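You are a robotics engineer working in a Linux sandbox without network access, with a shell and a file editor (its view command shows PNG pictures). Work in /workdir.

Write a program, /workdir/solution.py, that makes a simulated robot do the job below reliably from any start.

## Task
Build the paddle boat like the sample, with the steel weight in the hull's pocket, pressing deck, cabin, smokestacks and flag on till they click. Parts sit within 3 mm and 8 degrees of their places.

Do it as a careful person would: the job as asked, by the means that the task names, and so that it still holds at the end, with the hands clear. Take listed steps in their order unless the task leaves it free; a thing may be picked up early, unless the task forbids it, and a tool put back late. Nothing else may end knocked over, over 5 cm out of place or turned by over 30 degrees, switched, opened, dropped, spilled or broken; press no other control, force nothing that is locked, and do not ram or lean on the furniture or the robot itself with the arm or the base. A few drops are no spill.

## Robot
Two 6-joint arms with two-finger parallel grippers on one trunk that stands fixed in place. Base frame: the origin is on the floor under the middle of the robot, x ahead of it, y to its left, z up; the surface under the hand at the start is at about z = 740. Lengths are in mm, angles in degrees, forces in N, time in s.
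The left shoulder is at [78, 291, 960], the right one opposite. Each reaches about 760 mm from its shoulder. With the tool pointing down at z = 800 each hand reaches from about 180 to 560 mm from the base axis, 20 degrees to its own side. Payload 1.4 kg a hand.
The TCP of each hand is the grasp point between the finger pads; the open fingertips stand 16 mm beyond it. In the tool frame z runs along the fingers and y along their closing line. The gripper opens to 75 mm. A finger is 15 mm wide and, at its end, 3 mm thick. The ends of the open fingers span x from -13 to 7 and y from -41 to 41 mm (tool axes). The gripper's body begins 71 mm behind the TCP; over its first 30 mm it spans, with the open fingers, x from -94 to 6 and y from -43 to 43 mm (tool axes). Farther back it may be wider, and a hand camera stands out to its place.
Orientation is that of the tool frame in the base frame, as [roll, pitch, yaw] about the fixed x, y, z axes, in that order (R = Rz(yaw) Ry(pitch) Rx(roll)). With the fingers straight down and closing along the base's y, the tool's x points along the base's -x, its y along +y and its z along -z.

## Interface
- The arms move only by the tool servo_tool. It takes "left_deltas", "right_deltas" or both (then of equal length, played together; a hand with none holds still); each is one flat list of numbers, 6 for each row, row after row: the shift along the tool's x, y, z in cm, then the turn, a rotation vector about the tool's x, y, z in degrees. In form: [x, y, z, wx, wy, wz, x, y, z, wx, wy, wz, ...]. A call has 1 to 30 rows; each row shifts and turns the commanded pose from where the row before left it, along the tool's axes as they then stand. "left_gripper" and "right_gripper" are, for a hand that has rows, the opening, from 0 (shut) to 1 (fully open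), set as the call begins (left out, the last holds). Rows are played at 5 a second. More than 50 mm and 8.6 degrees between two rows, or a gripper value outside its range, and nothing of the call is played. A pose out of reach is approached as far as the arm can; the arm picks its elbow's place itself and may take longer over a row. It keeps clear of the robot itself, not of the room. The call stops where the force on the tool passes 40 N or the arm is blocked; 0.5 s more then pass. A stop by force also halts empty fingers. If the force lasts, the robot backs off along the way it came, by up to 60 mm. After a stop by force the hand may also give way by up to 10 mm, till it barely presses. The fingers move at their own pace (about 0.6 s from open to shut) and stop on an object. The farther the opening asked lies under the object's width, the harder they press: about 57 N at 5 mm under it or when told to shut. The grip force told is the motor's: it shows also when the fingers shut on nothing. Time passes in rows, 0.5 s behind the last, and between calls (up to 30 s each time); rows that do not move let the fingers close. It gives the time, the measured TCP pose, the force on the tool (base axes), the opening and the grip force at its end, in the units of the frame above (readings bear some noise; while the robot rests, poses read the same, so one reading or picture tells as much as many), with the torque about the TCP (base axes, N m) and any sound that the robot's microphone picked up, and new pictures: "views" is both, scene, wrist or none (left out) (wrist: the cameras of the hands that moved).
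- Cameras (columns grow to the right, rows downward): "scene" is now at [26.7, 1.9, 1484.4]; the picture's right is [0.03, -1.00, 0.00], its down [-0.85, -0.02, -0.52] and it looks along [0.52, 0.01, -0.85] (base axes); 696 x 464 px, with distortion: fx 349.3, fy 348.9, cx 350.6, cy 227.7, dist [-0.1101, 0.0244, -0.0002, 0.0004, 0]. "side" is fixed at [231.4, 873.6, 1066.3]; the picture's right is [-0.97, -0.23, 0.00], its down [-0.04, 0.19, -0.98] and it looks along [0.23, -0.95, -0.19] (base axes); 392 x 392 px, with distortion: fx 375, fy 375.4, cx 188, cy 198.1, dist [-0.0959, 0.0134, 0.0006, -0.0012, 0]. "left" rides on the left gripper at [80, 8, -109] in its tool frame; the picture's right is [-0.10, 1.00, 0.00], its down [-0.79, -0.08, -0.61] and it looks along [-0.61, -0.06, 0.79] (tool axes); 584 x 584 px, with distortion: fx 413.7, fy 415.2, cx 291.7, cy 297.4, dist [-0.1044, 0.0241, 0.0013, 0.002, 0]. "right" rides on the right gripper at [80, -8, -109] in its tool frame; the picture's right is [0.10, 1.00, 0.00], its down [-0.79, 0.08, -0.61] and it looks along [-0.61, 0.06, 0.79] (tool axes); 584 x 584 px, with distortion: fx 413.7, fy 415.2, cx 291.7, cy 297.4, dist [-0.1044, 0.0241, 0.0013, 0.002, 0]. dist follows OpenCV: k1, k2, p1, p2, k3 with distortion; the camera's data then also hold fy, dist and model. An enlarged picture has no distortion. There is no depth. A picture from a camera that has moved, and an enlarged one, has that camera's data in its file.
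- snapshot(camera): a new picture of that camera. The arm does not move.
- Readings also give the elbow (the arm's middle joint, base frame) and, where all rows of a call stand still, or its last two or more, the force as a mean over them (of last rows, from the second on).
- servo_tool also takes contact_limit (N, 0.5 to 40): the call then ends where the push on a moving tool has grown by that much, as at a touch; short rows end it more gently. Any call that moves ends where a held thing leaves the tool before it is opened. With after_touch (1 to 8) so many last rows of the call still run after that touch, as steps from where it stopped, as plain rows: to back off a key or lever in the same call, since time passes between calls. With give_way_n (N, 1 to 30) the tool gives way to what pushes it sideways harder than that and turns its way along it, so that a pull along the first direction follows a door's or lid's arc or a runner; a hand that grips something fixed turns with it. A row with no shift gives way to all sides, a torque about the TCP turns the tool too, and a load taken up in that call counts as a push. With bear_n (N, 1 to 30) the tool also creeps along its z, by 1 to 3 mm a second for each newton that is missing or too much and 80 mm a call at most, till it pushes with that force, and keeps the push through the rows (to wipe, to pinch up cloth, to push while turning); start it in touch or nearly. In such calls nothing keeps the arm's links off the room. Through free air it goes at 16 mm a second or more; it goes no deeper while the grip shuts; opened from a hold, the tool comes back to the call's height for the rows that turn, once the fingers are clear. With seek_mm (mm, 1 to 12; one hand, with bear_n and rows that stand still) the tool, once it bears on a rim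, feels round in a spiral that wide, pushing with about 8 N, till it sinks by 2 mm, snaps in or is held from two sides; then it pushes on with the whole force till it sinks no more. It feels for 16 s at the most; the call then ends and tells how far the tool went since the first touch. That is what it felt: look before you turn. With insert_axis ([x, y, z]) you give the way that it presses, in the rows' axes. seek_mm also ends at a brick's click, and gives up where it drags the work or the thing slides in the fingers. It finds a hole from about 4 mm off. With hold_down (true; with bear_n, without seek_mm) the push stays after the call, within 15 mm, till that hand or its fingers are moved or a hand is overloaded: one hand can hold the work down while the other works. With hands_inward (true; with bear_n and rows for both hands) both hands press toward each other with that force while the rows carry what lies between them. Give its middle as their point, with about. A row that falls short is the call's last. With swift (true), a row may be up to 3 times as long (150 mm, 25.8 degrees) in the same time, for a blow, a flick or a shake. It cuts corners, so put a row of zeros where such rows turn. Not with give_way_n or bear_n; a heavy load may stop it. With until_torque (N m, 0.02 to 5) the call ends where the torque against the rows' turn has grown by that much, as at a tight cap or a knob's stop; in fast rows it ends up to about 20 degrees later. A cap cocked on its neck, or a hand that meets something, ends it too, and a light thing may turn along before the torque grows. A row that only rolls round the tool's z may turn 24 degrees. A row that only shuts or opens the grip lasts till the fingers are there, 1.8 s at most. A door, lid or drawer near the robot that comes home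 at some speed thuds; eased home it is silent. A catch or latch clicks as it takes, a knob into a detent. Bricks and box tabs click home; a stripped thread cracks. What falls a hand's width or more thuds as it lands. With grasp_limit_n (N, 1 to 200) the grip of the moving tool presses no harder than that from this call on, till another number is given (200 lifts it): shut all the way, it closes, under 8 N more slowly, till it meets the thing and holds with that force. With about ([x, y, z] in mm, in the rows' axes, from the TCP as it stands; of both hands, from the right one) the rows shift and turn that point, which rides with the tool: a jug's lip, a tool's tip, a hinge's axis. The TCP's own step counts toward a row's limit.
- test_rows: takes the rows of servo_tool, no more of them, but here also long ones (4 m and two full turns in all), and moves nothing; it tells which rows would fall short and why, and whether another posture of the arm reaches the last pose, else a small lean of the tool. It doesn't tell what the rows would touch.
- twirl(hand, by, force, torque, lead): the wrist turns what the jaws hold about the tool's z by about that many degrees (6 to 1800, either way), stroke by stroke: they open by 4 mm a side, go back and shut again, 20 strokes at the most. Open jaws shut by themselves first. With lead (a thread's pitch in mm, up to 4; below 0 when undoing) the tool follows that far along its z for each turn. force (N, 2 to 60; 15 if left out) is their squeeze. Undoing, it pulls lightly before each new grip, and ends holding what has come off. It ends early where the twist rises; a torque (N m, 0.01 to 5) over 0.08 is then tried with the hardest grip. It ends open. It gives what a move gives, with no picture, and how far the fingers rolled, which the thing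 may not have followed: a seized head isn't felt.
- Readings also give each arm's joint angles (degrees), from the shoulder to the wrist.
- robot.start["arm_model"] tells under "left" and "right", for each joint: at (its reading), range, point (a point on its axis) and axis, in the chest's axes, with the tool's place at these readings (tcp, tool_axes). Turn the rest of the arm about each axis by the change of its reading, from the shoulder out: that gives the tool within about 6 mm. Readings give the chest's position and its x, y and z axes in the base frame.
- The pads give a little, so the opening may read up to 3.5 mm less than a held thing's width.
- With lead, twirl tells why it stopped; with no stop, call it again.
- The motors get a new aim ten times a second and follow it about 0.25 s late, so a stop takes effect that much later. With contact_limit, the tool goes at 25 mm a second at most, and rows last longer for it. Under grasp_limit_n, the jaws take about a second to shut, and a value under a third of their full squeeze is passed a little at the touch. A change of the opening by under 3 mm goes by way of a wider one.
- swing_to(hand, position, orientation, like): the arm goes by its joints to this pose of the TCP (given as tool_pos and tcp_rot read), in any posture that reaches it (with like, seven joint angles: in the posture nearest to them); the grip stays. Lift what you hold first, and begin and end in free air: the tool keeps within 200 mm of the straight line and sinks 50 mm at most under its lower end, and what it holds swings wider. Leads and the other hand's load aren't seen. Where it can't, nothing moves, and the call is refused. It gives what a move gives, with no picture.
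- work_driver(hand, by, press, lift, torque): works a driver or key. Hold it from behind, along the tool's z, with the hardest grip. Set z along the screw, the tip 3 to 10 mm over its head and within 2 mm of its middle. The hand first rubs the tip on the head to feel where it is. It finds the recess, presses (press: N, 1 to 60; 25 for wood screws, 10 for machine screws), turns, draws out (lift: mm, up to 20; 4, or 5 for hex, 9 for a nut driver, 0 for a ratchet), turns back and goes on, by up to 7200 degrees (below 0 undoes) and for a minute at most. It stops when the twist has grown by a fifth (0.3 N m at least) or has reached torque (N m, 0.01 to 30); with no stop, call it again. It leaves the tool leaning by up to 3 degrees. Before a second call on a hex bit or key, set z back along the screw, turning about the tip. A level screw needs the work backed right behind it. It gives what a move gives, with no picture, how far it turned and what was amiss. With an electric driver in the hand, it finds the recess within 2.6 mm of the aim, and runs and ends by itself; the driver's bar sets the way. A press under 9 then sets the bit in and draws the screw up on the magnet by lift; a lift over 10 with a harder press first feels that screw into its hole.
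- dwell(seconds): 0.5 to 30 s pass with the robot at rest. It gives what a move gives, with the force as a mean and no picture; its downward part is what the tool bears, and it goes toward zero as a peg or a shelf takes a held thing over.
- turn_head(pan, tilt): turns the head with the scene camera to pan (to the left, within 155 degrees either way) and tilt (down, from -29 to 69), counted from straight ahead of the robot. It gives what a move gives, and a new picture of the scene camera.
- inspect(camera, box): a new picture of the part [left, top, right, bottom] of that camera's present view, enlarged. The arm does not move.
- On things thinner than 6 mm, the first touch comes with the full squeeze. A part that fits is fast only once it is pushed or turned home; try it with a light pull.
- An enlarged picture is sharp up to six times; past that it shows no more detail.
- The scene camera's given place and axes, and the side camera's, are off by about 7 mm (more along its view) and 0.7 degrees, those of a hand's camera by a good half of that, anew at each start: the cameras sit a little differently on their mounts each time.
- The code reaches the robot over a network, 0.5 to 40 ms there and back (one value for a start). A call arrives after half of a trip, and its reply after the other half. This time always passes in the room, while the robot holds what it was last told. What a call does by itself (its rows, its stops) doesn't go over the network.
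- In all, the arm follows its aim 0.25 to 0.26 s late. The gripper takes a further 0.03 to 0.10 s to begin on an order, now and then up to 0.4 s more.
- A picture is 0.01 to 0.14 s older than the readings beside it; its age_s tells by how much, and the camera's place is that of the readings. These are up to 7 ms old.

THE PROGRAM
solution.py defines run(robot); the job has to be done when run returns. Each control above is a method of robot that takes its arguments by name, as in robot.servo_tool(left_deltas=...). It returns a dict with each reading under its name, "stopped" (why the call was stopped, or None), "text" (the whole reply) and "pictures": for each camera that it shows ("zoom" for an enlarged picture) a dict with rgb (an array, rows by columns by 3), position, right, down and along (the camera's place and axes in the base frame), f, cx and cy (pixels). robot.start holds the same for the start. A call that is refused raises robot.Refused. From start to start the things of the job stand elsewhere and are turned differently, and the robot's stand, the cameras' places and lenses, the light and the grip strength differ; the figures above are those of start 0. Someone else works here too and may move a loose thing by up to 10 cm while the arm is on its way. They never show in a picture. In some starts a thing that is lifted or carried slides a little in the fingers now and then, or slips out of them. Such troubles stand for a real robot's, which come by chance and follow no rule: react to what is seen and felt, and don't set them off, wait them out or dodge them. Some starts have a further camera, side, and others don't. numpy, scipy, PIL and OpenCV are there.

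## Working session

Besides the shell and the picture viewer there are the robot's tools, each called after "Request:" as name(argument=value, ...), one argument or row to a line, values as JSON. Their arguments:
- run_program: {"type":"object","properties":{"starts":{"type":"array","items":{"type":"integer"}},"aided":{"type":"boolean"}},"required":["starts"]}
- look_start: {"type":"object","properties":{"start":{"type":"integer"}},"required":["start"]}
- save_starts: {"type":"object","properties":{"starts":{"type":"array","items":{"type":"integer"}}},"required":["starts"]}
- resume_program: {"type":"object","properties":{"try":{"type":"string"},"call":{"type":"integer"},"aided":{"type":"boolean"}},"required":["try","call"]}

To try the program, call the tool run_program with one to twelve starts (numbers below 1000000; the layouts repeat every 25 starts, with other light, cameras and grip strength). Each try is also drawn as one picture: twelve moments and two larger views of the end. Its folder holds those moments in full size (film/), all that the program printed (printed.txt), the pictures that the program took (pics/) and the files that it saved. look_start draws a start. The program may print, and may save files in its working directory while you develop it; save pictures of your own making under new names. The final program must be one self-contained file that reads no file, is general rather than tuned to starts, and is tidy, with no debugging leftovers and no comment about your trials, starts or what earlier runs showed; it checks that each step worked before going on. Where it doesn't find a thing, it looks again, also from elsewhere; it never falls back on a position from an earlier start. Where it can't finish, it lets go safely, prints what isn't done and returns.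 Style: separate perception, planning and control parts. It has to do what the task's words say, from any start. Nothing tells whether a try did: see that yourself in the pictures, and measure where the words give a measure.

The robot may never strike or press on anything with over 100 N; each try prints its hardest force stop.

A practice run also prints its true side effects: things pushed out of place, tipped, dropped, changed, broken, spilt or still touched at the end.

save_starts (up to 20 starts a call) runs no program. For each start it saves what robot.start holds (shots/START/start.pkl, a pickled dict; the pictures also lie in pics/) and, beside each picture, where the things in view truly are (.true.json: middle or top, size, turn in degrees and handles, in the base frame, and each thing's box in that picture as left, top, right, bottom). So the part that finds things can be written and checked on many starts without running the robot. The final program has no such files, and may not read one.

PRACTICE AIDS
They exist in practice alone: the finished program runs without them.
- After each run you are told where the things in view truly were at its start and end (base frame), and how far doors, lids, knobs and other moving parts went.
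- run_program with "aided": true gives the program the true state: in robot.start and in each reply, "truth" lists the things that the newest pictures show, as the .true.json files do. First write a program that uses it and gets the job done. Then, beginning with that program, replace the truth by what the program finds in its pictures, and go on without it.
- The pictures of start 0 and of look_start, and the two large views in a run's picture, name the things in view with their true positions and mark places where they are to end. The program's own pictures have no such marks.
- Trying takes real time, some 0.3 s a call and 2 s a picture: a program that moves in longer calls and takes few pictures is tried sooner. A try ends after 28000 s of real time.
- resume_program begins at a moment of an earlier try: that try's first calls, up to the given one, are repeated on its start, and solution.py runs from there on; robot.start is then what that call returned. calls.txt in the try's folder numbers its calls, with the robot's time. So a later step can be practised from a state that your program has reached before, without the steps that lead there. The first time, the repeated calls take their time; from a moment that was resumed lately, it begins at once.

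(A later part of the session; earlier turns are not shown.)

```bash
cd /workdir && cat dev/arm.py dev/kin.py
```

```text
from kin import *
from devlog import *  # dev


class Setback(Exception):
    """A step did not go as planned."""


class Rig:
    """The robot's controls, its newest readings and the clicks heard so far."""

    def __init__(self, robot):
        self.robot, self.clicks = robot, 0
        self.arms = {hand: Arm(self, hand, robot.start) for hand in HANDS}

    def call(self, control, **arguments):
        try:
            reply = getattr(self.robot, control)(**arguments)
        except self.robot.Refused as refusal:
            raise Setback(f"{control} was refused: {refusal}")
        log_reply(control, reply)  # dev
        if "left_tool_pos" in reply:
            for arm in self.arms.values():
                arm.read(reply)
        self.clicks += any(sound in reply["text"].lower() for sound in ("snap", "click"))
        return reply


def read_pose(reading, hand):
    roll, pitch, yaw = reading[hand + "_tcp_rot"]
    return shift(*reading[hand + "_tool_pos"]) @ turn(2, yaw) @ turn(1, pitch) @ turn(0, roll)


class Arm:
    """Moves one soft arm by its joints. Poses are true ones in the hull's frame, once the arm has its model."""

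    def __init__(self, rig, hand, reading):
        self.rig, self.hand = rig, hand
        self.model, self.bias = None, np.eye(4)
        self.q, self.slack = None, np.zeros(6)
        self.read(reading)
        self.command, self.adrift = self.q.copy(), True
        self.bands = {1: DEAD_BAND.copy(), -1: DEAD_BAND.copy()}
        self.held, self.width = None, 0.0

    def read(self, reading):
        q = np.delete(reading[self.hand + "_joint angles"], 2)
        told, tool = read_pose(reading, self.hand), forward(self.hand, q)
        weights = np.array([0.16] * 3 + [0.85] * 3)    # the joints' noise over the pose's
        J = jacobian(self.hand, q, (0, 0, 0)) * weights[:, None]
        q = q + np.linalg.solve(J.T @ J + np.eye(6), J.T @ (offset(tool, told) * weights))
        if self.q is not None:
            self.slack = np.clip(self.slack + q - self.q, -BACKLASH, BACKLASH)
        self.q, self.opening = q, reading[self.hand + "_opening"]
        self.force = np.array(reading[self.hand + "_contact_force"])

    @property
    def angles(self):
        """The joints beyond their backlash."""
        return self.q - self.slack

    @property
    def holding(self):
        return self.held is not None and self.opening > self.width - 4.5

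    @property
    def tool(self):
        return self.bias @ self.model.tool(self.angles)

    @property
    def eye(self):
        return (self.tool @ self.model.mount)[:3, 3]

    def joints(self, tool):
        q = self.model.joints(inverse(self.bias) @ tool)
        if joint_margin(q) < -3.0:
            raise Setback("a pose is out of reach")
        return q

    def send(self, commands, opening=None, rest=1):
        """Plays joint commands as rows, and then rows that stand still."""
        rows, reached = [], []
        last = self.command
        for q in list(commands) + list(commands[-1:]) * rest:
            q = np.clip(q, JOINT_LOW - [0, 0, 6, 0, 0, 0], JOINT_HIGH)
            far, turned = gap(forward(self.hand, last), forward(self.hand, q))
            steps = np.linspace(last, q, 2 + int(max(far / 42.0, turned / 7.8)))
            for a, b in zip(steps, steps[1:]):
                rows.append(untwist(inverse(forward(self.hand, a)) @ forward(self.hand, b)) * [0.1, 0.1, 0.1, 1, 1, 1])
                reached.append(b)
            last = q
        for k in range(0, len(rows), 30):
            arguments = {self.hand + "_deltas": np.ravel(rows[k:k + 30]).tolist()}
            if opening is not None:
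                arguments[self.hand + "_gripper"] = float(np.clip(opening / 75.0, 0, 1))
            reply = self.rig.call("servo_tool", **arguments)
            self.command = reached[k:k + 30][-1]
            if reply["stopped"] or "out of reach" in reply["text"]:
                self.command, self.adrift = self.q.copy(), True
                if "left the tool" in reply["text"]:
                    self.width = np.inf
                raise Setback(reply["stopped"] or "a row was out of reach")

    def anchor(self):
        """In free air: makes the robot's commanded pose, which rows only ever shift, the one that is kept here."""
        M = forward(self.hand, self.command)
        angles = np.degrees([np.arctan2(M[2, 1], M[2, 2]), -np.arcsin(M[2, 0]), np.arctan2(M[1, 0], M[0, 0])])
        self.rig.call("swing_to", hand=self.hand, position=M[:3, 3].tolist(), orientation=angles.tolist(),
                      like=np.insert(self.command, 2, 0.0).tolist())
        self.adrift = False

    def lead(self, directions):
        """What friction takes from the command of joints that turn these ways."""
        return np.where(directions > 0, self.bands[1], self.bands[-1]) * directions

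    def follow(self, legs, pace=35.0, opening=None, rest=1):
        """Goes along legs, each a list of joint angles, easing in and out of each; pace is in mm a row."""
        commands, last, directions = [], self.angles, np.zeros(6)
        for leg in legs:
            way = np.array([last] + list(leg))
            tools = [forward(self.hand, q) for q in way]
            lengths = [max(*np.array(gap(a, b)) / [pace, min(6.5, pace / 3.0)], 1e-6) for a, b in zip(tools, tools[1:])]
            along = np.r_[0, np.cumsum(np.maximum(lengths, np.abs(np.diff(way, axis=0)).max(1) / 7.0))]
            count = int(np.ceil(along[-1] + 1.2 * min(along[-1], 1.0)))
            speeds = np.minimum(1.0, 0.35 * np.minimum(np.arange(count) + 1, count - np.arange(count)))
            for s in np.cumsum(speeds) / speeds.sum() * along[-1]:
                q = np.array([np.interp(s, along, column) for column in way.T])
                moving = (np.abs(q - last) > 0.04) | ((directions == 0) & (np.abs(way[-1] - way[0]) > 0.08))
                directions = np.where(moving, np.sign(q - last), directions)
                commands.append(q + BACKLASH * directions + self.lead(directions))
                last = q
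        start = self.q
        self.send(commands, opening, rest)
        self.note_friction(np.where(np.abs(self.q - start) > 0.3, directions, 0))

    def note_friction(self, directions):
        lag = (self.command - self.q) * directions
        for way, band in self.bands.items():
            usual = (directions == way) & (np.abs(lag - band) < 0.5)
            band[usual] += 0.25 * (lag - band)[usual]

    def straight(self, start, goal):
        """Joint angles along the straight line between two tool poses."""
        count = 1 + int(max(np.array(gap(start, goal)) / [10.0, 4.0]))
        return [self.joints(blend(start, goal, t)) for t in np.linspace(0, 1, count + 1)[1:]]

    def line(self, goal, pace=10.0, tolerance=None):
        """Goes straight to a tool pose; with a tolerance, it then works off what friction left."""
        self.follow([self.straight(self.tool, goal)], pace)
        if tolerance is not None:
            self.settle(lambda: (self.miss(goal), self.jacobian((0, 0, 0))), (1, 1, 0.7, 0.4, 0.4, 0.4), tolerance, 6)

    def miss(self, goal, point=(0, 0, 0)):
        """What is left to a goal: the shift of a point in the tool's frame, and the turn; in the hull's axes."""
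        return offset(self.tool, goal, point)

    def jacobian(self, point):
        return np.kron(np.eye(2), self.model.footing()[:3, :3]) @ jacobian(self.hand, self.q, point)

    def aim(self, goal, point, hover):
        """What would be left to a goal once the shoulder alone had brought a point to its height, and its Jacobian.

        In place of the height it tells how far the point is from hovering that much over the goal."""
        J, miss = self.jacobian(point), self.miss(goal, point)
        sinking = np.outer(J[:, 1], np.eye(6)[2]) / J[2, 1]
        sinking[2, 2] = 0.0
        return miss - sinking @ miss + hover * np.eye(6)[2], J - sinking @ J

    def settle(self, left, weights, tolerance, tries=10):
        """Nudges the joints through their friction till what is left, a miss and its Jacobian, is small."""
        weights, driven = np.asarray(weights, float), np.ones(6, bool)
        for attempt in range(tries + 1):
            miss, J = left()
            log("    nudge", miss, self.command - self.q)  # dev
            if attempt == tries or np.linalg.norm(miss * weights) < tolerance:
                log("  settle", attempt, miss)  # dev
                return
            step = best_nudge(J * weights[:, None], miss * weights)
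            directions = np.sign(step)
            step += np.abs(directions) * (BACKLASH * directions - self.slack)
            band = np.abs(self.lead(directions))
            lag = directions * np.clip((self.command - self.q) * directions, 0.75 * band, 2.0 * band)
            idle, driven = np.where(driven, self.eased(), self.command), directions != 0
            before = self.q  # dev
            self.send([np.where(driven, self.q + lag + step, idle)])
            log("    nudged", np.round(step * 100), np.round((self.q - before) * 100))  # dev

    def eased(self):
        """Commands that leave the joints where they are, well inside their friction."""
        return self.q + 0.3 * (self.command - self.q)

    def sink(self, depth, point):
        """Lowers a point by the shoulder alone, which keeps a truer line than all joints together."""
        start, target = self.eased(), self.eased()
        start[1] = max(self.command[1], self.q[1] + 0.7 * self.bands[1][1])
        target[1] = max(self.command[1], self.q[1] + self.bands[1][1]) - depth / self.jacobian(point)[2, 1]
        self.send(list(np.linspace(start, target, 2 + int(depth / 2.5))))

    def feel_down(self):
        """Lowers the tool till something stops it."""
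        for _ in range(25):
            height = self.tool[2, 3]
            self.follow([self.straight(self.tool, shift(z=-8.0) @ self.tool)], 4.0)
            if self.tool[2, 3] > height - 4.0:
                return

    def beyond(self, force, point):
        """What the commands need on top for a point of the tool to push with a force, in the hull's axes."""
        return push_offset(self.hand, self.q, point, self.model.footing()[:3, :3].T @ np.asarray(force, float))

    def shove(self, forces, point):
        """Adds one force after the other to what a point that rests on something pushes with."""
        stops = [self.command] + [self.command + self.beyond(force, point) for force in forces]
        self.send([a + min(t, 1.0) * (b - a) for a, b in zip(stops, stops[1:]) for t in (0.35, 0.7, 1.05, 1.4)])

    def rub(self, force, point):
        """Pushes a point that rests on something sideways, with a force that goes round twice."""
        phases = np.linspace(0, 1, 17)[1:]
        sizes = force * np.minimum(0.5 + 0.6 * phases, 6.0 * (1 - phases))
        sides = np.c_[sizes * np.cos(4 * np.pi * phases), sizes * np.sin(4 * np.pi * phases), 0 * phases]
        self.send([self.command + self.beyond(side, point) for side in sides])

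    def push(self, force, point, goal, pace=2.5):
        """Makes a point of the tool push with a force once it is at a goal nearby; pace is in degrees a row."""
        target = self.joints(goal) + self.slack + self.beyond(force, point)
        self.send(list(np.linspace(self.command, target, 2 + int(np.abs(target - self.command).max() / pace))[1:]))

    def grip(self, opening):
        self.send([self.command], opening, rest=0)


JOINT_SETS = [[j for j in range(6) if mask >> j & 1] for mask in range(1, 64)]


def best_nudge(J, miss):
    """The small step of a few joints that is expected to leave the least, given that each joint moves jerkily."""
    jerk = (np.array([0.09, 0.12, 0.28, 0.08, 0.1, 0.1]) * np.linalg.norm(J, axis=0)) ** 2
    best = (np.inf, None)
    for joints in JOINT_SETS:
        step = np.zeros(6)
        step[joints] = np.linalg.solve(J[:, joints].T @ J[:, joints] + 0.05 * np.eye(len(joints)), J[:, joints].T @ miss)
        left = ((miss - J @ step) ** 2).sum() + jerk[joints].sum() + 0.02 * ((J * step) ** 2).sum()
        if left < best[0]:
            best = (left, step)
    return best[1]
import numpy as np
from geom import *

HANDS = ("left", "right")
SIDE = {"left": -1.0, "right": 1.0}
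JOINT_LOW = np.array([-148.0, -88.0, 24.0, -88.0, 2.0, -118.0])
JOINT_HIGH = np.array([173.0, 118.0, 175.0, 88.0, 178.0, 118.0])
UPPER_ARM, FOREARM, FOREARM_BEND = 264.0, np.hypot(245.0, 60.0), np.degrees(np.arctan2(60.0, 245.0))
WRIST_LINK, TOOL_LENGTH, TOOL_CRANK = 74.0, 166.3, 44.0
TOOL_DOWN = np.diag([-1.0, 1.0, -1.0, 1.0])


def arm_root(hand):
    return np.array([60.0, -300.0 * SIDE[hand], 960.0])


def arm_links(hand, q):
    """Frames behind each of the six joints, then the tool's frame."""
    s = SIDE[hand]
    steps = (frame(None, arm_root(hand)) @ turn(2, s * q[0]),
             shift(20.0) @ turn(1, q[1]),
             shift(z=UPPER_ARM) @ turn(1, q[2] - 90),
             shift(245.0, 0, 60.0) @ turn(1, q[3] - 90),
             shift(z=-WRIST_LINK) @ turn(0, -s * (q[4] - 90)),
             turn(2, -s * q[5]),
             shift(-TOOL_CRANK, 0, -TOOL_LENGTH) @ TOOL_DOWN)
    links, M = [], np.eye(4)
    for step in steps:
        M = M @ step
        links.append(M)
    return links


def forward(hand, q):
    return arm_links(hand, q)[-1]


def solve_arm(hand, tools):
    """Joint angles for one tool frame or a stack of them; NaN where the arm is too short."""
    tools = np.asarray(tools)
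    s = SIDE[hand]
    x, z, p = tools[..., :3, 0], tools[..., :3, 2], tools[..., :3, 3]
    w = p - TOOL_CRANK * x - TOOL_LENGTH * z - arm_root(hand)
    azimuth = np.arctan2(w[..., 1], w[..., 0])
    out = np.stack([np.cos(azimuth), np.sin(azimuth), 0 * azimuth], -1)
    across = np.stack([-np.sin(azimuth), np.cos(azimuth), 0 * azimuth], -1)
    lean = np.arctan2((z * out).sum(-1), -z[..., 2])
    swing = np.arcsin(np.clip((z * across).sum(-1), -1, 1))
    ahead = out * np.cos(lean)[..., None] + np.sin(lean)[..., None] * np.array([0, 0, 1.0])
    roll = np.arctan2((x * np.cross(z, ahead)).sum(-1), -(x * ahead).sum(-1))
    r = np.hypot(w[..., 0], w[..., 1]) - 20.0 - WRIST_LINK * np.sin(lean)
    h = w[..., 2] + WRIST_LINK * np.cos(lean)
    with np.errstate(invalid="ignore"):
        bend = np.arccos((r * r + h * h - UPPER_ARM ** 2 - FOREARM ** 2) / (2 * UPPER_ARM * FOREARM))
    shoulder = np.degrees(np.arctan2(r, h) - np.arctan2(FOREARM * np.sin(bend), UPPER_ARM + FOREARM * np.cos(bend)))
    elbow = np.degrees(bend) + FOREARM_BEND
    return np.stack([s * np.degrees(azimuth), shoulder, elbow, 180 - np.degrees(lean) - shoulder - elbow,
                     90 - s * np.degrees(swing), -s * np.degrees(roll)], -1)


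def joint_margin(q):
    """Degrees left to the nearest joint limit; very negative out of reach."""
    return np.nan_to_num(np.minimum(q - JOINT_LOW, JOINT_HIGH - q), nan=-999.0).min(-1)


def joint_axes(hand, links):
    s = SIDE[hand]
    axes = [s * links[0][:3, 2], links[1][:3, 1], links[2][:3, 1], links[3][:3, 1], -s * links[4][:3, 0], -s * links[5][:3, 2]]
    return np.array(axes), np.array([link[:3, 3] for link in links[:6]])


def jacobian(hand, q, point):
    """Shift (mm) of a point in the tool's frame, and turn (degrees), for a degree at each joint; in the base's axes."""
    links = arm_links(hand, q)
    axes, origins = joint_axes(hand, links)
    return np.vstack([np.radians(np.cross(axes, apply(links[-1], point) - origins)).T, axes.T])


STIFFNESS = np.radians([80.0, 80.0, 80.0, 10.0, 10.0, 10.0])    # N m for each degree between command and joint
DEAD_BAND = np.array([0.25, 0.8, 0.65, 0.48, 0.42, 0.43])       # degrees of command that friction swallows
BACKLASH = np.array([0.155, 0.04, 0.015, 0.03, 0.07, 0.07])
FLEX = np.array([0.0, 0.045, 0.03, 0.25, 0.7, 0.0])             # degrees of unread sag for each N m
MASSES = ((1, 1.3, (0, 0, 132)), (2, 1.0, (125, 0, 45)), (3, 0.45, (30, 0, -55)), (4, 0.4, (0, 0, 0)), (5, 0.7, (0, 0, -70)))
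# Balls that cover the arm down to the gripper's body: link, middle, radius.
ARM_BALLS = ([(1, (0, 0, z), 55) for z in (0, 70, 140, 200, 264)]
             + [(2, (x, 0, 60 * x / 245), 48) for x in (60, 120, 185, 245)]
             + [(3, (20, 0, -74), 42), (3, (95, 0, -74), 34), (5, (0, 0, -45), 42)])


def sag(hand, q):
    links = arm_links(hand, q)
    axes, origins = joint_axes(hand, links)
    load = np.zeros(6)
    for link, mass, middle in MASSES:
        lever = apply(links[link], middle) - origins[:link + 1]
        load[:link + 1] += 9.81e-3 * mass * (lever[:, 0] * axes[:link + 1, 1] - lever[:, 1] * axes[:link + 1, 0])
    return FLEX * load


def push_offset(hand, q, point, force):
    """How far the joints' commands must lie beyond the joints for a point of the tool to push with a force."""
    return np.degrees(jacobian(hand, q, point)[:3].T @ force) / 1000.0 / STIFFNESS


def arm_balls(hand, q):
    links = arm_links(hand, q)
    return np.array([apply(links[link], middle) for link, middle, _ in ARM_BALLS]), np.array([b[2] for b in ARM_BALLS], float)


class ArmModel:
    """Where the hand and its camera truly are for given readings, learnt from the camera's sightings of the boats.

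    The unknowns are the joints' offsets, the error in the shoulder's place and that in the camera's mount."""

    def __init__(self, hand, base, mount):
        self.hand, self.base, self.rated_mount = hand, base, mount
        self.errors = np.r_[np.zeros(10), -1.0, np.zeros(7)]
        self.covariance = np.diag(np.r_[0.4, 0.4, 0.4, 3, 3, 3, 12, 12, 10, 0.5, 0.5, 0.8, 0.6, 0.6, 0.8, 0.15, 0.15, 0.15] ** 2)

    def footing(self, errors=None):
        errors = self.errors if errors is None else errors
        root = shift(*arm_root(self.hand))
        return self.base @ root @ twist(errors[6:12]) @ inverse(root)

    @property
    def mount(self):
        return self.rated_mount @ twist(self.errors[12:])

    def tool(self, q):
        return self.footing() @ forward(self.hand, q + self.errors[:6] + sag(self.hand, q))

    def rough_joints(self, tools):
        return solve_arm(self.hand, inverse(self.footing()) @ tools) - self.errors[:6]

    def joints(self, tool):
        q = self.rough_joints(tool)
        return q - sag(self.hand, q)

    def expect(self, q):
        """The camera's pose, its covariance, and how it changes with each unknown."""
        bent = q + sag(self.hand, q)

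        def camera(errors):
            return self.footing(errors) @ forward(self.hand, bent + errors[:6]) @ self.rated_mount @ twist(errors[12:])

        M = camera(self.errors)
        J = np.array([untwist(inverse(M) @ camera(self.errors + step)) for step in 0.01 * np.eye(18)]).T / 0.01
        return M, J @ self.covariance @ J.T + np.diag([0.6, 0.6, 0.6, 0.15, 0.15, 0.15]) ** 2, J

    def learn(self, q, seen, covariance):
        """Takes in a camera pose that was fitted with the expected one as its prior."""
        M, expected, J = self.expect(q)
        gain = self.covariance @ J.T @ np.linalg.inv(expected)
        self.errors = self.errors + gain @ untwist(inverse(M) @ seen)
        self.covariance = self.covariance - gain @ (expected - covariance) @ gain.T
        self.covariance += np.diag(np.r_[[0.02] * 6, [0.15] * 3, [0.02] * 3, [0.0] * 6] ** 2)
```

```bash
cd /workdir && cat dev/fit.py dev/geom.py dev/devlog.py dev/head.txt
```

```text
import numpy as np
import cv2
from geom import *
from shapes import *


class Pose:
    """A frame to be estimated, with its prior: a standard deviation for each of its own six axes, or a covariance."""

    def __init__(self, M, spread=None):
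        self.M, self.prior = M.copy(), M.copy()
        spread = np.asarray(spread, float) if spread is not None else None
        self.information = None if spread is None else np.diag(spread ** -2.0) if spread.ndim == 1 else np.linalg.inv(spread)
        self.covariance = None


def compose(chain):
    M = np.eye(4)
    for link in chain:
        M = M @ (link.M if isinstance(link, Pose) else link)
    return M


def reported_pose(data):
    u, _, vt = np.linalg.svd(np.array([data["right"], data["down"], data["along"]]).T)
    return frame(u @ vt, data["position"])


class Picture:
    """An image with its pinhole model and the chain of frames that places its camera."""

    def __init__(self, data, chain=None, white=(1.0, 1.0, 1.0)):
        self.f, self.centre = float(data["f"]), np.array([data["cx"], data["cy"]], float) - PIXEL_ORIGIN
        rgb = np.ascontiguousarray(data["rgb"])
        if "dist" in data:
            seen = np.array([[self.f, 0, self.centre[0]], [0, data["fy"], self.centre[1]], [0, 0, 1]])
            ideal = np.array([[self.f, 0, self.centre[0]], [0, self.f, self.centre[1]], [0, 0, 1]])
            rgb = cv2.undistort(rgb, seen, np.asarray(data["dist"], float), None, ideal)
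        self.rgb = rgb
        self.size = np.array(rgb.shape[1::-1])
        self.image = cv2.GaussianBlur(rgb.astype(np.float32) / np.float32(white), (0, 0), 0.7)
        self.reported = reported_pose(data)
        self.chain = chain if chain is not None else [self.reported]

    @property
    def camera(self):
        return compose(self.chain)

    def pixels(self, local):
        return local[..., :2] / np.maximum(local[..., 2:], 1.0) * self.f + self.centre

    def project(self, points):
        return self.pixels(apply(inverse(self.camera), points))

    def rays(self, pixels):
        flat = (np.asarray(pixels, float) - self.centre) / self.f
        return unit(np.concatenate([flat, np.ones_like(flat[..., :1])], -1))

    def inside(self, pixels, margin=0.0):
        return ((pixels >= margin) & (pixels <= self.size - 1 - margin)).all(-1)

    def sample(self, pixels):
        pixels = pixels.astype(np.float32)
        return cv2.remap(self.image, pixels[..., 0], pixels[..., 1], cv2.INTER_LINEAR, borderMode=cv2.BORDER_REPLICATE)


PIXEL_ORIGIN = 0.5


def ramp(x, low, high):
    return np.clip((x - low) / (high - low), 0.0, 1.0)


def likeness(rgb, colour, shade=0.0):
    """How well white-balanced pixels match a colour, from 0 to 1; shade is how much duller orange may look."""
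    r, g, b = rgb[..., 0] + 4, rgb[..., 1] + 4, rgb[..., 2] + 4
    if colour in (BLUE, NAVY):
        return ramp((b - r) / (b + r), 0.08, 0.22)
    if colour == YELLOW:
        return ramp((g - b) / (g + b), 0.12, 0.3) * ramp(g / r, 0.68, 0.76) * ramp(r / g, 0.85, 0.95)
    if colour == RED:
        return ramp((r - g) / (r + g), 0.2, 0.36) * ramp((g - b) / (r - b + 1e-3), 0.3, 0.2)
    if colour == ORANGE:
        return ramp((r - b) / (r + b) + shade, 0.38, 0.52) * ramp((g - b) / (r - b + 1e-3), 0.15, 0.25) * ramp(g / r, 0.8, 0.72)
    if colour == GREEN:
        return ramp((g - r) / (g + r), 0.07, 0.2) * ramp(g / b, 1.0, 1.15)
    top, low = np.maximum(np.maximum(r, g), b), np.minimum(np.minimum(r, g), b)
    if colour in (BLACK, GREY):
        return ramp(top, 135.0, 85.0) * ramp(top - low, 45.0, 25.0)
    return ramp((top - low) / (top + low), 0.3 if colour == STEEL else 0.24, 0.14)


class Body:
    """A shape at the end of a chain of frames. One that is not matched only hides others."""

    def __init__(self, shape, chain, matched=True):
        self.shape, self.chain, self.matched = shape, chain, matched

    @property
    def place(self):
        return compose(self.chain)


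def cast(picture, bodies, pixels):
    """Depth, colour and index of the nearest body behind each pixel."""
    rays, camera = picture.rays(pixels), picture.camera
    depth, colour, owner = np.full(len(rays), np.inf), np.full(len(rays), -1), np.full(len(rays), -1)
    for k, body in enumerate(bodies):
        M = inverse(body.place) @ camera
        d, c = body.shape.cast(M[:3, 3], rays @ M[:3, :3].T)
        nearer = d < depth
        depth[nearer], colour[nearer], owner[nearer] = d[nearer], c[nearer], k
    return depth, colour, owner


class Edges:
    """The edge points of a body that a picture should show, and the steps of colour found across them."""

    def __init__(self, picture, body, bodies, limit=400):
        self.picture, self.body = picture, body
        shape, M = body.shape, inverse(picture.camera) @ body.place
        eye = inverse(M)[:3, 3]
        view = unit(eye - shape.points)
        facing_a, facing_b = (shape.normal_a * view).sum(1), (shape.normal_b * view).sum(1)
        outline = facing_a * facing_b < 0
        local = apply(M, shape.points)
        pixels = picture.pixels(local)
        along = picture.pixels(local + 0.5 * shape.tangents @ M[:3, :3].T) - pixels
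        span = 2 * np.linalg.norm(along, axis=1)
        keep = outline | (shape.sharp & (np.minimum(facing_a, facing_b) > 0.08))
        keep &= (local[:, 2] > 10) & (span * local[:, 2] / picture.f > 0.25)
        wanted = keep.sum()
        keep &= picture.inside(pixels, 4)
        index = np.flatnonzero(keep)
        thinning = max(1.0, len(index) / (1.6 * limit))
        index = index[(np.arange(int(len(index) / thinning)) * thinning).astype(int)]
        normals = unit(np.c_[along[index, 1], -along[index, 0]])
        sides = np.concatenate([pixels[index] + k * 1.5 * normals for k in (-1, 1)])
        depth, colour, owner = (a.reshape(2, -1) for a in cast(picture, bodies, sides))
        distance = np.linalg.norm(local[index], axis=1)
        slack = 1.0 + 4.0 * distance / picture.f
        own = owner == bodies.index(body)
        covered = ((depth < distance - slack) & ~own).any(0)
        self.exposed = (1.0 - covered.mean()) * keep.sum() / max(wanted, 1) if len(index) else 0.0
        hidden = (depth < distance - slack).all(0) | covered | ~own.any(0)
        lifted = shape.points[index] + 0.4 * unit(shape.normal_a[index] + shape.normal_b[index])
        hidden |= shape.cast(eye, unit(lifted - eye))[0] < np.linalg.norm(lifted - eye, axis=1) - 0.3
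        shown = ~hidden
        self.index, self.normals, self.sides = index[shown], normals[shown], colour[:, shown]
        self.outline = outline[self.index] | (self.sides[0] != self.sides[1])
        up = np.maximum(shape.normal_a[self.index] @ body.place[2, :3], shape.normal_b[self.index] @ body.place[2, :3])
        mirror = shape.colours[self.index] == STEEL
        self.outline[mirror] = up[mirror] > 0.7
        self.trust = np.where(self.outline, 1.0, np.where(mirror, 0.25, 0.5))
        self.points, self.origins = shape.points[self.index], pixels[self.index]
        self.lengths = (span * shape.lengths)[self.index] * thinning

    def search(self, reach):
        """Rates every pixel within reach across each edge point as the place of that edge."""
        stride = max(1.0, reach / 14.0)
        half = int(np.ceil(reach / stride)) + 3
        steps = np.arange(-half, half + 1) * stride
        line = self.origins[:, None] + steps[None, :, None] * self.normals[:, None]
        aside = np.clip(self.lengths / 3, 1.0, 3.0)[:, None, None] * (self.normals[:, ::-1] * [1, -1])[:, None]
        rgb = sum(self.picture.sample(line + k * aside) for k in (-1, 0, 1)) / 3
        change = rgb[:, 2:] - rgb[:, :-2]
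        bright = change.mean(2)
        step = np.sqrt(bright ** 2 + 0.5 * ((change - bright[..., None]) ** 2).mean(2))
        belief = np.ones_like(step)
        for side, sign in ((0, 1.0), (1, -1.0)):
            differs = self.sides[side] != self.sides[1 - side]
            for colour in np.unique(self.sides[side]):
                rows = self.sides[side] == colour
                if colour in (-1, WOOD):
                    continue
                padded = np.pad(rgb[rows], ((0, 0), (2, 2), (0, 0)), mode="edge")
                near, far = (padded[:, :-6], padded[:, 6:])[::int(sign)]
                near, far = likeness(near, colour, 0.2), likeness(far, colour)
                fits = 0.5 + 0.5 * near if colour == STEEL else 0.1 + 0.9 * near
                if colour < WHITE or colour == GREY:
                    fits = fits * np.where(differs[rows, None], 1.0 - 0.85 * far, 1.0)
                elif colour == WHITE:
                    fits = fits * np.where((self.sides[1 - side][rows, None] < 0) & (sign * bright[rows] > 0), 0.5, 1.0)
                belief[rows] *= fits
        left, middle, right = step[:, :-2], step[:, 1:-1], step[:, 2:]
        peak = (middle >= left) & (middle > right) & self.picture.inside(line[:, 2:-2], 1)
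        fine = np.clip(0.5 * (left - right) / np.minimum(left - 2 * middle + right, -1e-6), -0.5, 0.5)
        self.offsets = steps[2:-2] + fine * stride
        strength = middle ** 2 / (middle ** 2 + 8.0 ** 2) * (0.4 + 0.6 * middle / (step.max(1, keepdims=True) + 1e-6))
        self.ratings = np.where(peak, strength * belief[:, 1:-1], 0.0)

    def residuals(self, sigma):
        """For each point: how far the best step lies across it, and its weight."""
        now = self.picture.project(apply(self.body.place, self.points))
        miss = self.offsets - ((now - self.origins) * self.normals).sum(1)[:, None]
        weight = self.ratings / (1 + (miss / sigma) ** 2) ** 2
        best = np.arange(len(miss)), weight.argmax(1)
        return miss[best], weight[best] * self.trust

    def jacobians(self):
        """How each point moves across its edge with each free frame of the two chains."""
        camera = self.picture.camera
        world = apply(self.body.place, self.points)
        local = apply(inverse(camera), world)
        pull = np.c_[self.normals, -(self.normals * local[:, :2]).sum(1) / local[:, 2]] * (self.picture.f / local[:, 2:])
        pull = pull @ camera[:3, :3].T
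        for chain, sign in ((self.body.chain, 1.0), (self.picture.chain, -1.0)):
            for k, link in enumerate(chain):
                if isinstance(link, Pose) and link.information is not None:
                    M = compose(chain[:k + 1])
                    yield link, sign * np.c_[pull @ M[:3, :3], np.radians(np.cross(world - M[:3, 3], pull)) @ M[:3, :3]]

    def support(self, sigma=1.5):
        """The share of the outline, by length, that the picture bears out."""
        if not self.outline.any():
            return 0.0
        return float(np.average(ramp(self.residuals(sigma)[1], 0.05, 0.4)[self.outline], weights=self.lengths[self.outline]))


EDGE_NOISE = 1.5


def align(pictures, bodies, reaches=(12.0, 4.0), limit=400):
    """Moves the free frames till the bodies' edges lie on those in the pictures; returns the matches."""
    free = []
    for chain in [p.chain for p in pictures] + [b.chain for b in bodies]:
        free += [link for link in chain if isinstance(link, Pose) and link.information is not None and link not in free]
    matches, normal = [], None
    for reach in reaches:
        matches = [Edges(picture, body, bodies, limit) for picture in pictures for body in bodies if body.matched]
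        matches = [m for m in matches if len(m.index) > 3]
        for match in matches:
            match.search(reach)
        for sigma in np.geomspace(reach * 0.8, max(1.0, reach * 0.2), 7):
            normal, pull = np.zeros((6 * len(free),) * 2), np.zeros(6 * len(free))
            for k, link in enumerate(free):
                own = slice(6 * k, 6 * k + 6)
                normal[own, own] = link.information
                pull[own] = link.information @ untwist(inverse(link.M) @ link.prior)
            for match in matches:
                miss, weight = match.residuals(sigma)
                weight = weight * np.minimum(match.lengths / 6.0, 1.0) / max(EDGE_NOISE, 0.6 * sigma) ** 2
                J = np.zeros((len(miss), len(pull)))
                for link, block in match.jacobians():
                    J[:, 6 * free.index(link):6 * free.index(link) + 6] += block
                normal += J.T @ (J * weight[:, None])
                pull += J.T @ (weight * miss)
            for link, step in zip(free, np.linalg.solve(normal, pull).reshape(-1, 6)):
                link.M = link.M @ twist(step)
    covariance = np.linalg.inv(normal)
    for k, link in enumerate(free):
        link.covariance = covariance[6 * k:6 * k + 6, 6 * k:6 * k + 6]
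    return matches
import numpy as np
import cv2


def rotvec(v):
    """Rotation matrix of a rotation vector in radians."""
    return cv2.Rodrigues(np.asarray(v, float))[0]


def logrot(R):
    """Rotation vector (radians) of a rotation matrix."""
    w = np.array([R[2, 1] - R[1, 2], R[0, 2] - R[2, 0], R[1, 0] - R[0, 1]]) / 2
    s, c = np.linalg.norm(w), (np.trace(R) - 1) / 2
    if s > 1e-6:
        return w * np.arctan2(s, c) / s
    return w if c > 0 else cv2.Rodrigues(np.ascontiguousarray(R))[0].ravel()


def frame(R=None, p=(0, 0, 0)):
    M = np.eye(4)
    if R is not None:
        M[:3, :3] = R
    M[:3, 3] = p
    return M


def shift(x=0.0, y=0.0, z=0.0):
    return frame(None, (x, y, z))


def turn(axis, degrees):
    """Frame turned about its x (0), y (1) or z (2) axis."""
    c, s = np.cos(np.radians(degrees)), np.sin(np.radians(degrees))
    i, j = (axis + 1) % 3, (axis + 2) % 3
    M = np.eye(4)
    M[i, i], M[i, j], M[j, i], M[j, j] = c, -s, s, c
    return M


def inverse(M):
    return frame(M[:3, :3].T, -M[:3, :3].T @ M[:3, 3])


def apply(M, points):
    return np.asarray(points, float) @ M[:3, :3].T + M[:3, 3]


def unit(v):
    v = np.asarray(v, float)
    return v / np.maximum(np.linalg.norm(v, axis=-1, keepdims=True), 1e-12)


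def twist(v):
    """Frame of a step (x, y, z in mm, then a rotation vector in degrees)."""
    return frame(rotvec(np.radians(v[3:])), v[:3])


def untwist(M):
    return np.r_[M[:3, 3], np.degrees(logrot(M[:3, :3]))]


def gap(A, B):
    """Distance (mm) and angle (degrees) between two frames."""
    v = untwist(inverse(A) @ B)
    return np.linalg.norm(v[:3]), np.linalg.norm(v[3:])


def offset(A, B, point=(0, 0, 0)):
    """The shift of a point that rides with a frame from A to B, and the turn; in the outer axes."""
    return np.r_[apply(B, point) - apply(A, point), np.degrees(logrot(B[:3, :3] @ A[:3, :3].T))]


def blend(A, B, t):
    """Frame on the straight way from A to B."""
    return frame(A[:3, :3] @ rotvec(t * logrot(A[:3, :3].T @ B[:3, :3])), A[:3, 3] + t * (B[:3, 3] - A[:3, 3]))


def heading(M):
    return np.degrees(np.arctan2(M[1, 0], M[0, 0]))


def wrap(a, period=360.0):
    return (a + period / 2) % period - period / 2
import numpy as np, cv2, pickle, time, os, re
np.set_printoptions(precision=1,suppress=True,linewidth=220)
DEV=dict(t=0.0,calls=0,truth=None,n=0,f=None,extra='')
def log(*a):
    s='%3d %5.0f '%(DEV['calls'],DEV['t'])+' '.join('%.2f'%x if isinstance(x,float) else str(x) for x in a)
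    if os.path.basename(os.getcwd())=='workdir': print(s); return
    with open('log.txt','a') as f: f.write(s+'\n')
def log_reply(control,r):
    DEV['calls']+=1; DEV['t']=r.get('time_s',DEV['t'])
    if r.get('truth'): DEV['truth']=r['truth']
    extra=[l for l in r['text'].split('\n') if l and not any(l.startswith(p) for p in('left_','right_','time_s','chest','head pan','left joints','right joints','stops so far'))]
    if extra and control not in('inspect',): log('>>',' / '.join(extra)[:400])
def log_picture(tag,picture,matches,rot=True):
    from geom import apply
    DEV['n']+=1
    if os.path.basename(os.getcwd())=='workdir': return
    im=np.ascontiguousarray(picture.rgb[...,::-1]).copy()
    for m in matches:
        u=picture.project(apply(m.body.place,m.points)); w=m.residuals(1.5)[1] if hasattr(m,'ratings') else np.ones(len(u))
        for p,ww in zip(u,w): cv2.circle(im,tuple(int(v) for v in np.round(p*16)),14,(0,200,0) if ww>.1 else (255,0,255),-1,cv2.LINE_AA,4)
    cv2.imwrite('o%03d_%s.jpg'%(DEV['calls'],tag.replace(' ','_')),im[::-1,::-1] if rot else im)
def dump(tag,obj):
    if os.path.basename(os.getcwd())!='workdir': pickle.dump(obj,open('d%03d_%s.pkl'%(DEV['calls'],tag.replace(' ','_')),'wb'))
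import io
def _kinds():
    import models
    return {id(v):k for k,v in vars(models).items() if isinstance(v,(models.Kind,models.Shape))}
class _P(pickle.Pickler):
    def persistent_id(s,o):
        if type(o).__name__=='Rig': return 'RIG'
        if type(o).__name__ in('Kind','Shape'):
            if not hasattr(s,'k'): s.k=_kinds()
            return s.k.get(id(o))
class _U(pickle.Unpickler):
    rig=None
    def persistent_load(s,p):
        import models
        return s.rig if p=='RIG' else getattr(models,p)
def save_state(path,obj):
    with open(path,'wb') as f: _P(f).dump(obj)
def load_state(path,rig=None):
    with open(path,'rb') as f:
        u=_U(f);u.rig=rig;return u.load()
def _light(scene):
    import copy
    s=copy.copy(scene);s.boat=None;return s
def dump_view(data,arm,eyes,camera):
    if os.path.basename(os.getcwd())!='workdir' and DEV.get('views',True):
        save_state('v%03d.pkl'%DEV['calls'],dict(data=data,arm=arm,scene=_light(eyes.scene),white=eyes.white,camera=camera))
def checkpoint(b):
    if os.path.basename(os.getcwd())!='workdir':
        e=dict(vars(b.eyes));e['scene']=_light(e['scene'])
        save_state('c%03d.pkl'%DEV['calls'],dict(arms=b.rig.arms,clicks=b.rig.clicks,eyes=e,b={k:v for k,v in vars(b).items() if k not in('rig','eyes')},calls=DEV['calls']))
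        log('checkpoint cpu %.0f'%time.process_time())
def resume(b,path):
    d=load_state(path,b.rig);b.rig.arms=d['arms'];b.rig.clicks=d['clicks'];vars(b.eyes).update(d['eyes']);vars(b).update(d['b']);DEV['calls']=d['calls']
    b.eyes.scene.set_built(b.eyes.scene.built)
def log_survey(picture,scene):
    from fit import Edges
    for p in scene.loose: log('  found',p.kind.name,p.score,p.middle,'lean %.0f'%p.kind.lean(p.pose),'up %.1f'%p.pose[2,2])
    B=scene.bodies();log_picture('survey',picture,[Edges(picture,b,B) for b in B if len(b.shape.points)],rot=False)
"""Builds the paddle boat.

The head camera finds the hull and the loose parts by fitting shape models to its picture. The hands' cameras then tell
where the soft arms truly are. Each part is grasped, lined up over its fit by sight, lowered, pressed till it clicks if
it is one that does, and checked once it has been let go. Lengths are in mm, angles in degrees and forces in N.
"""
from contextlib import suppress
from dataclasses import dataclass
from functools import cached_property, lru_cache

import cv2
import numpy as np
from scipy.spatial import ConvexHull
```

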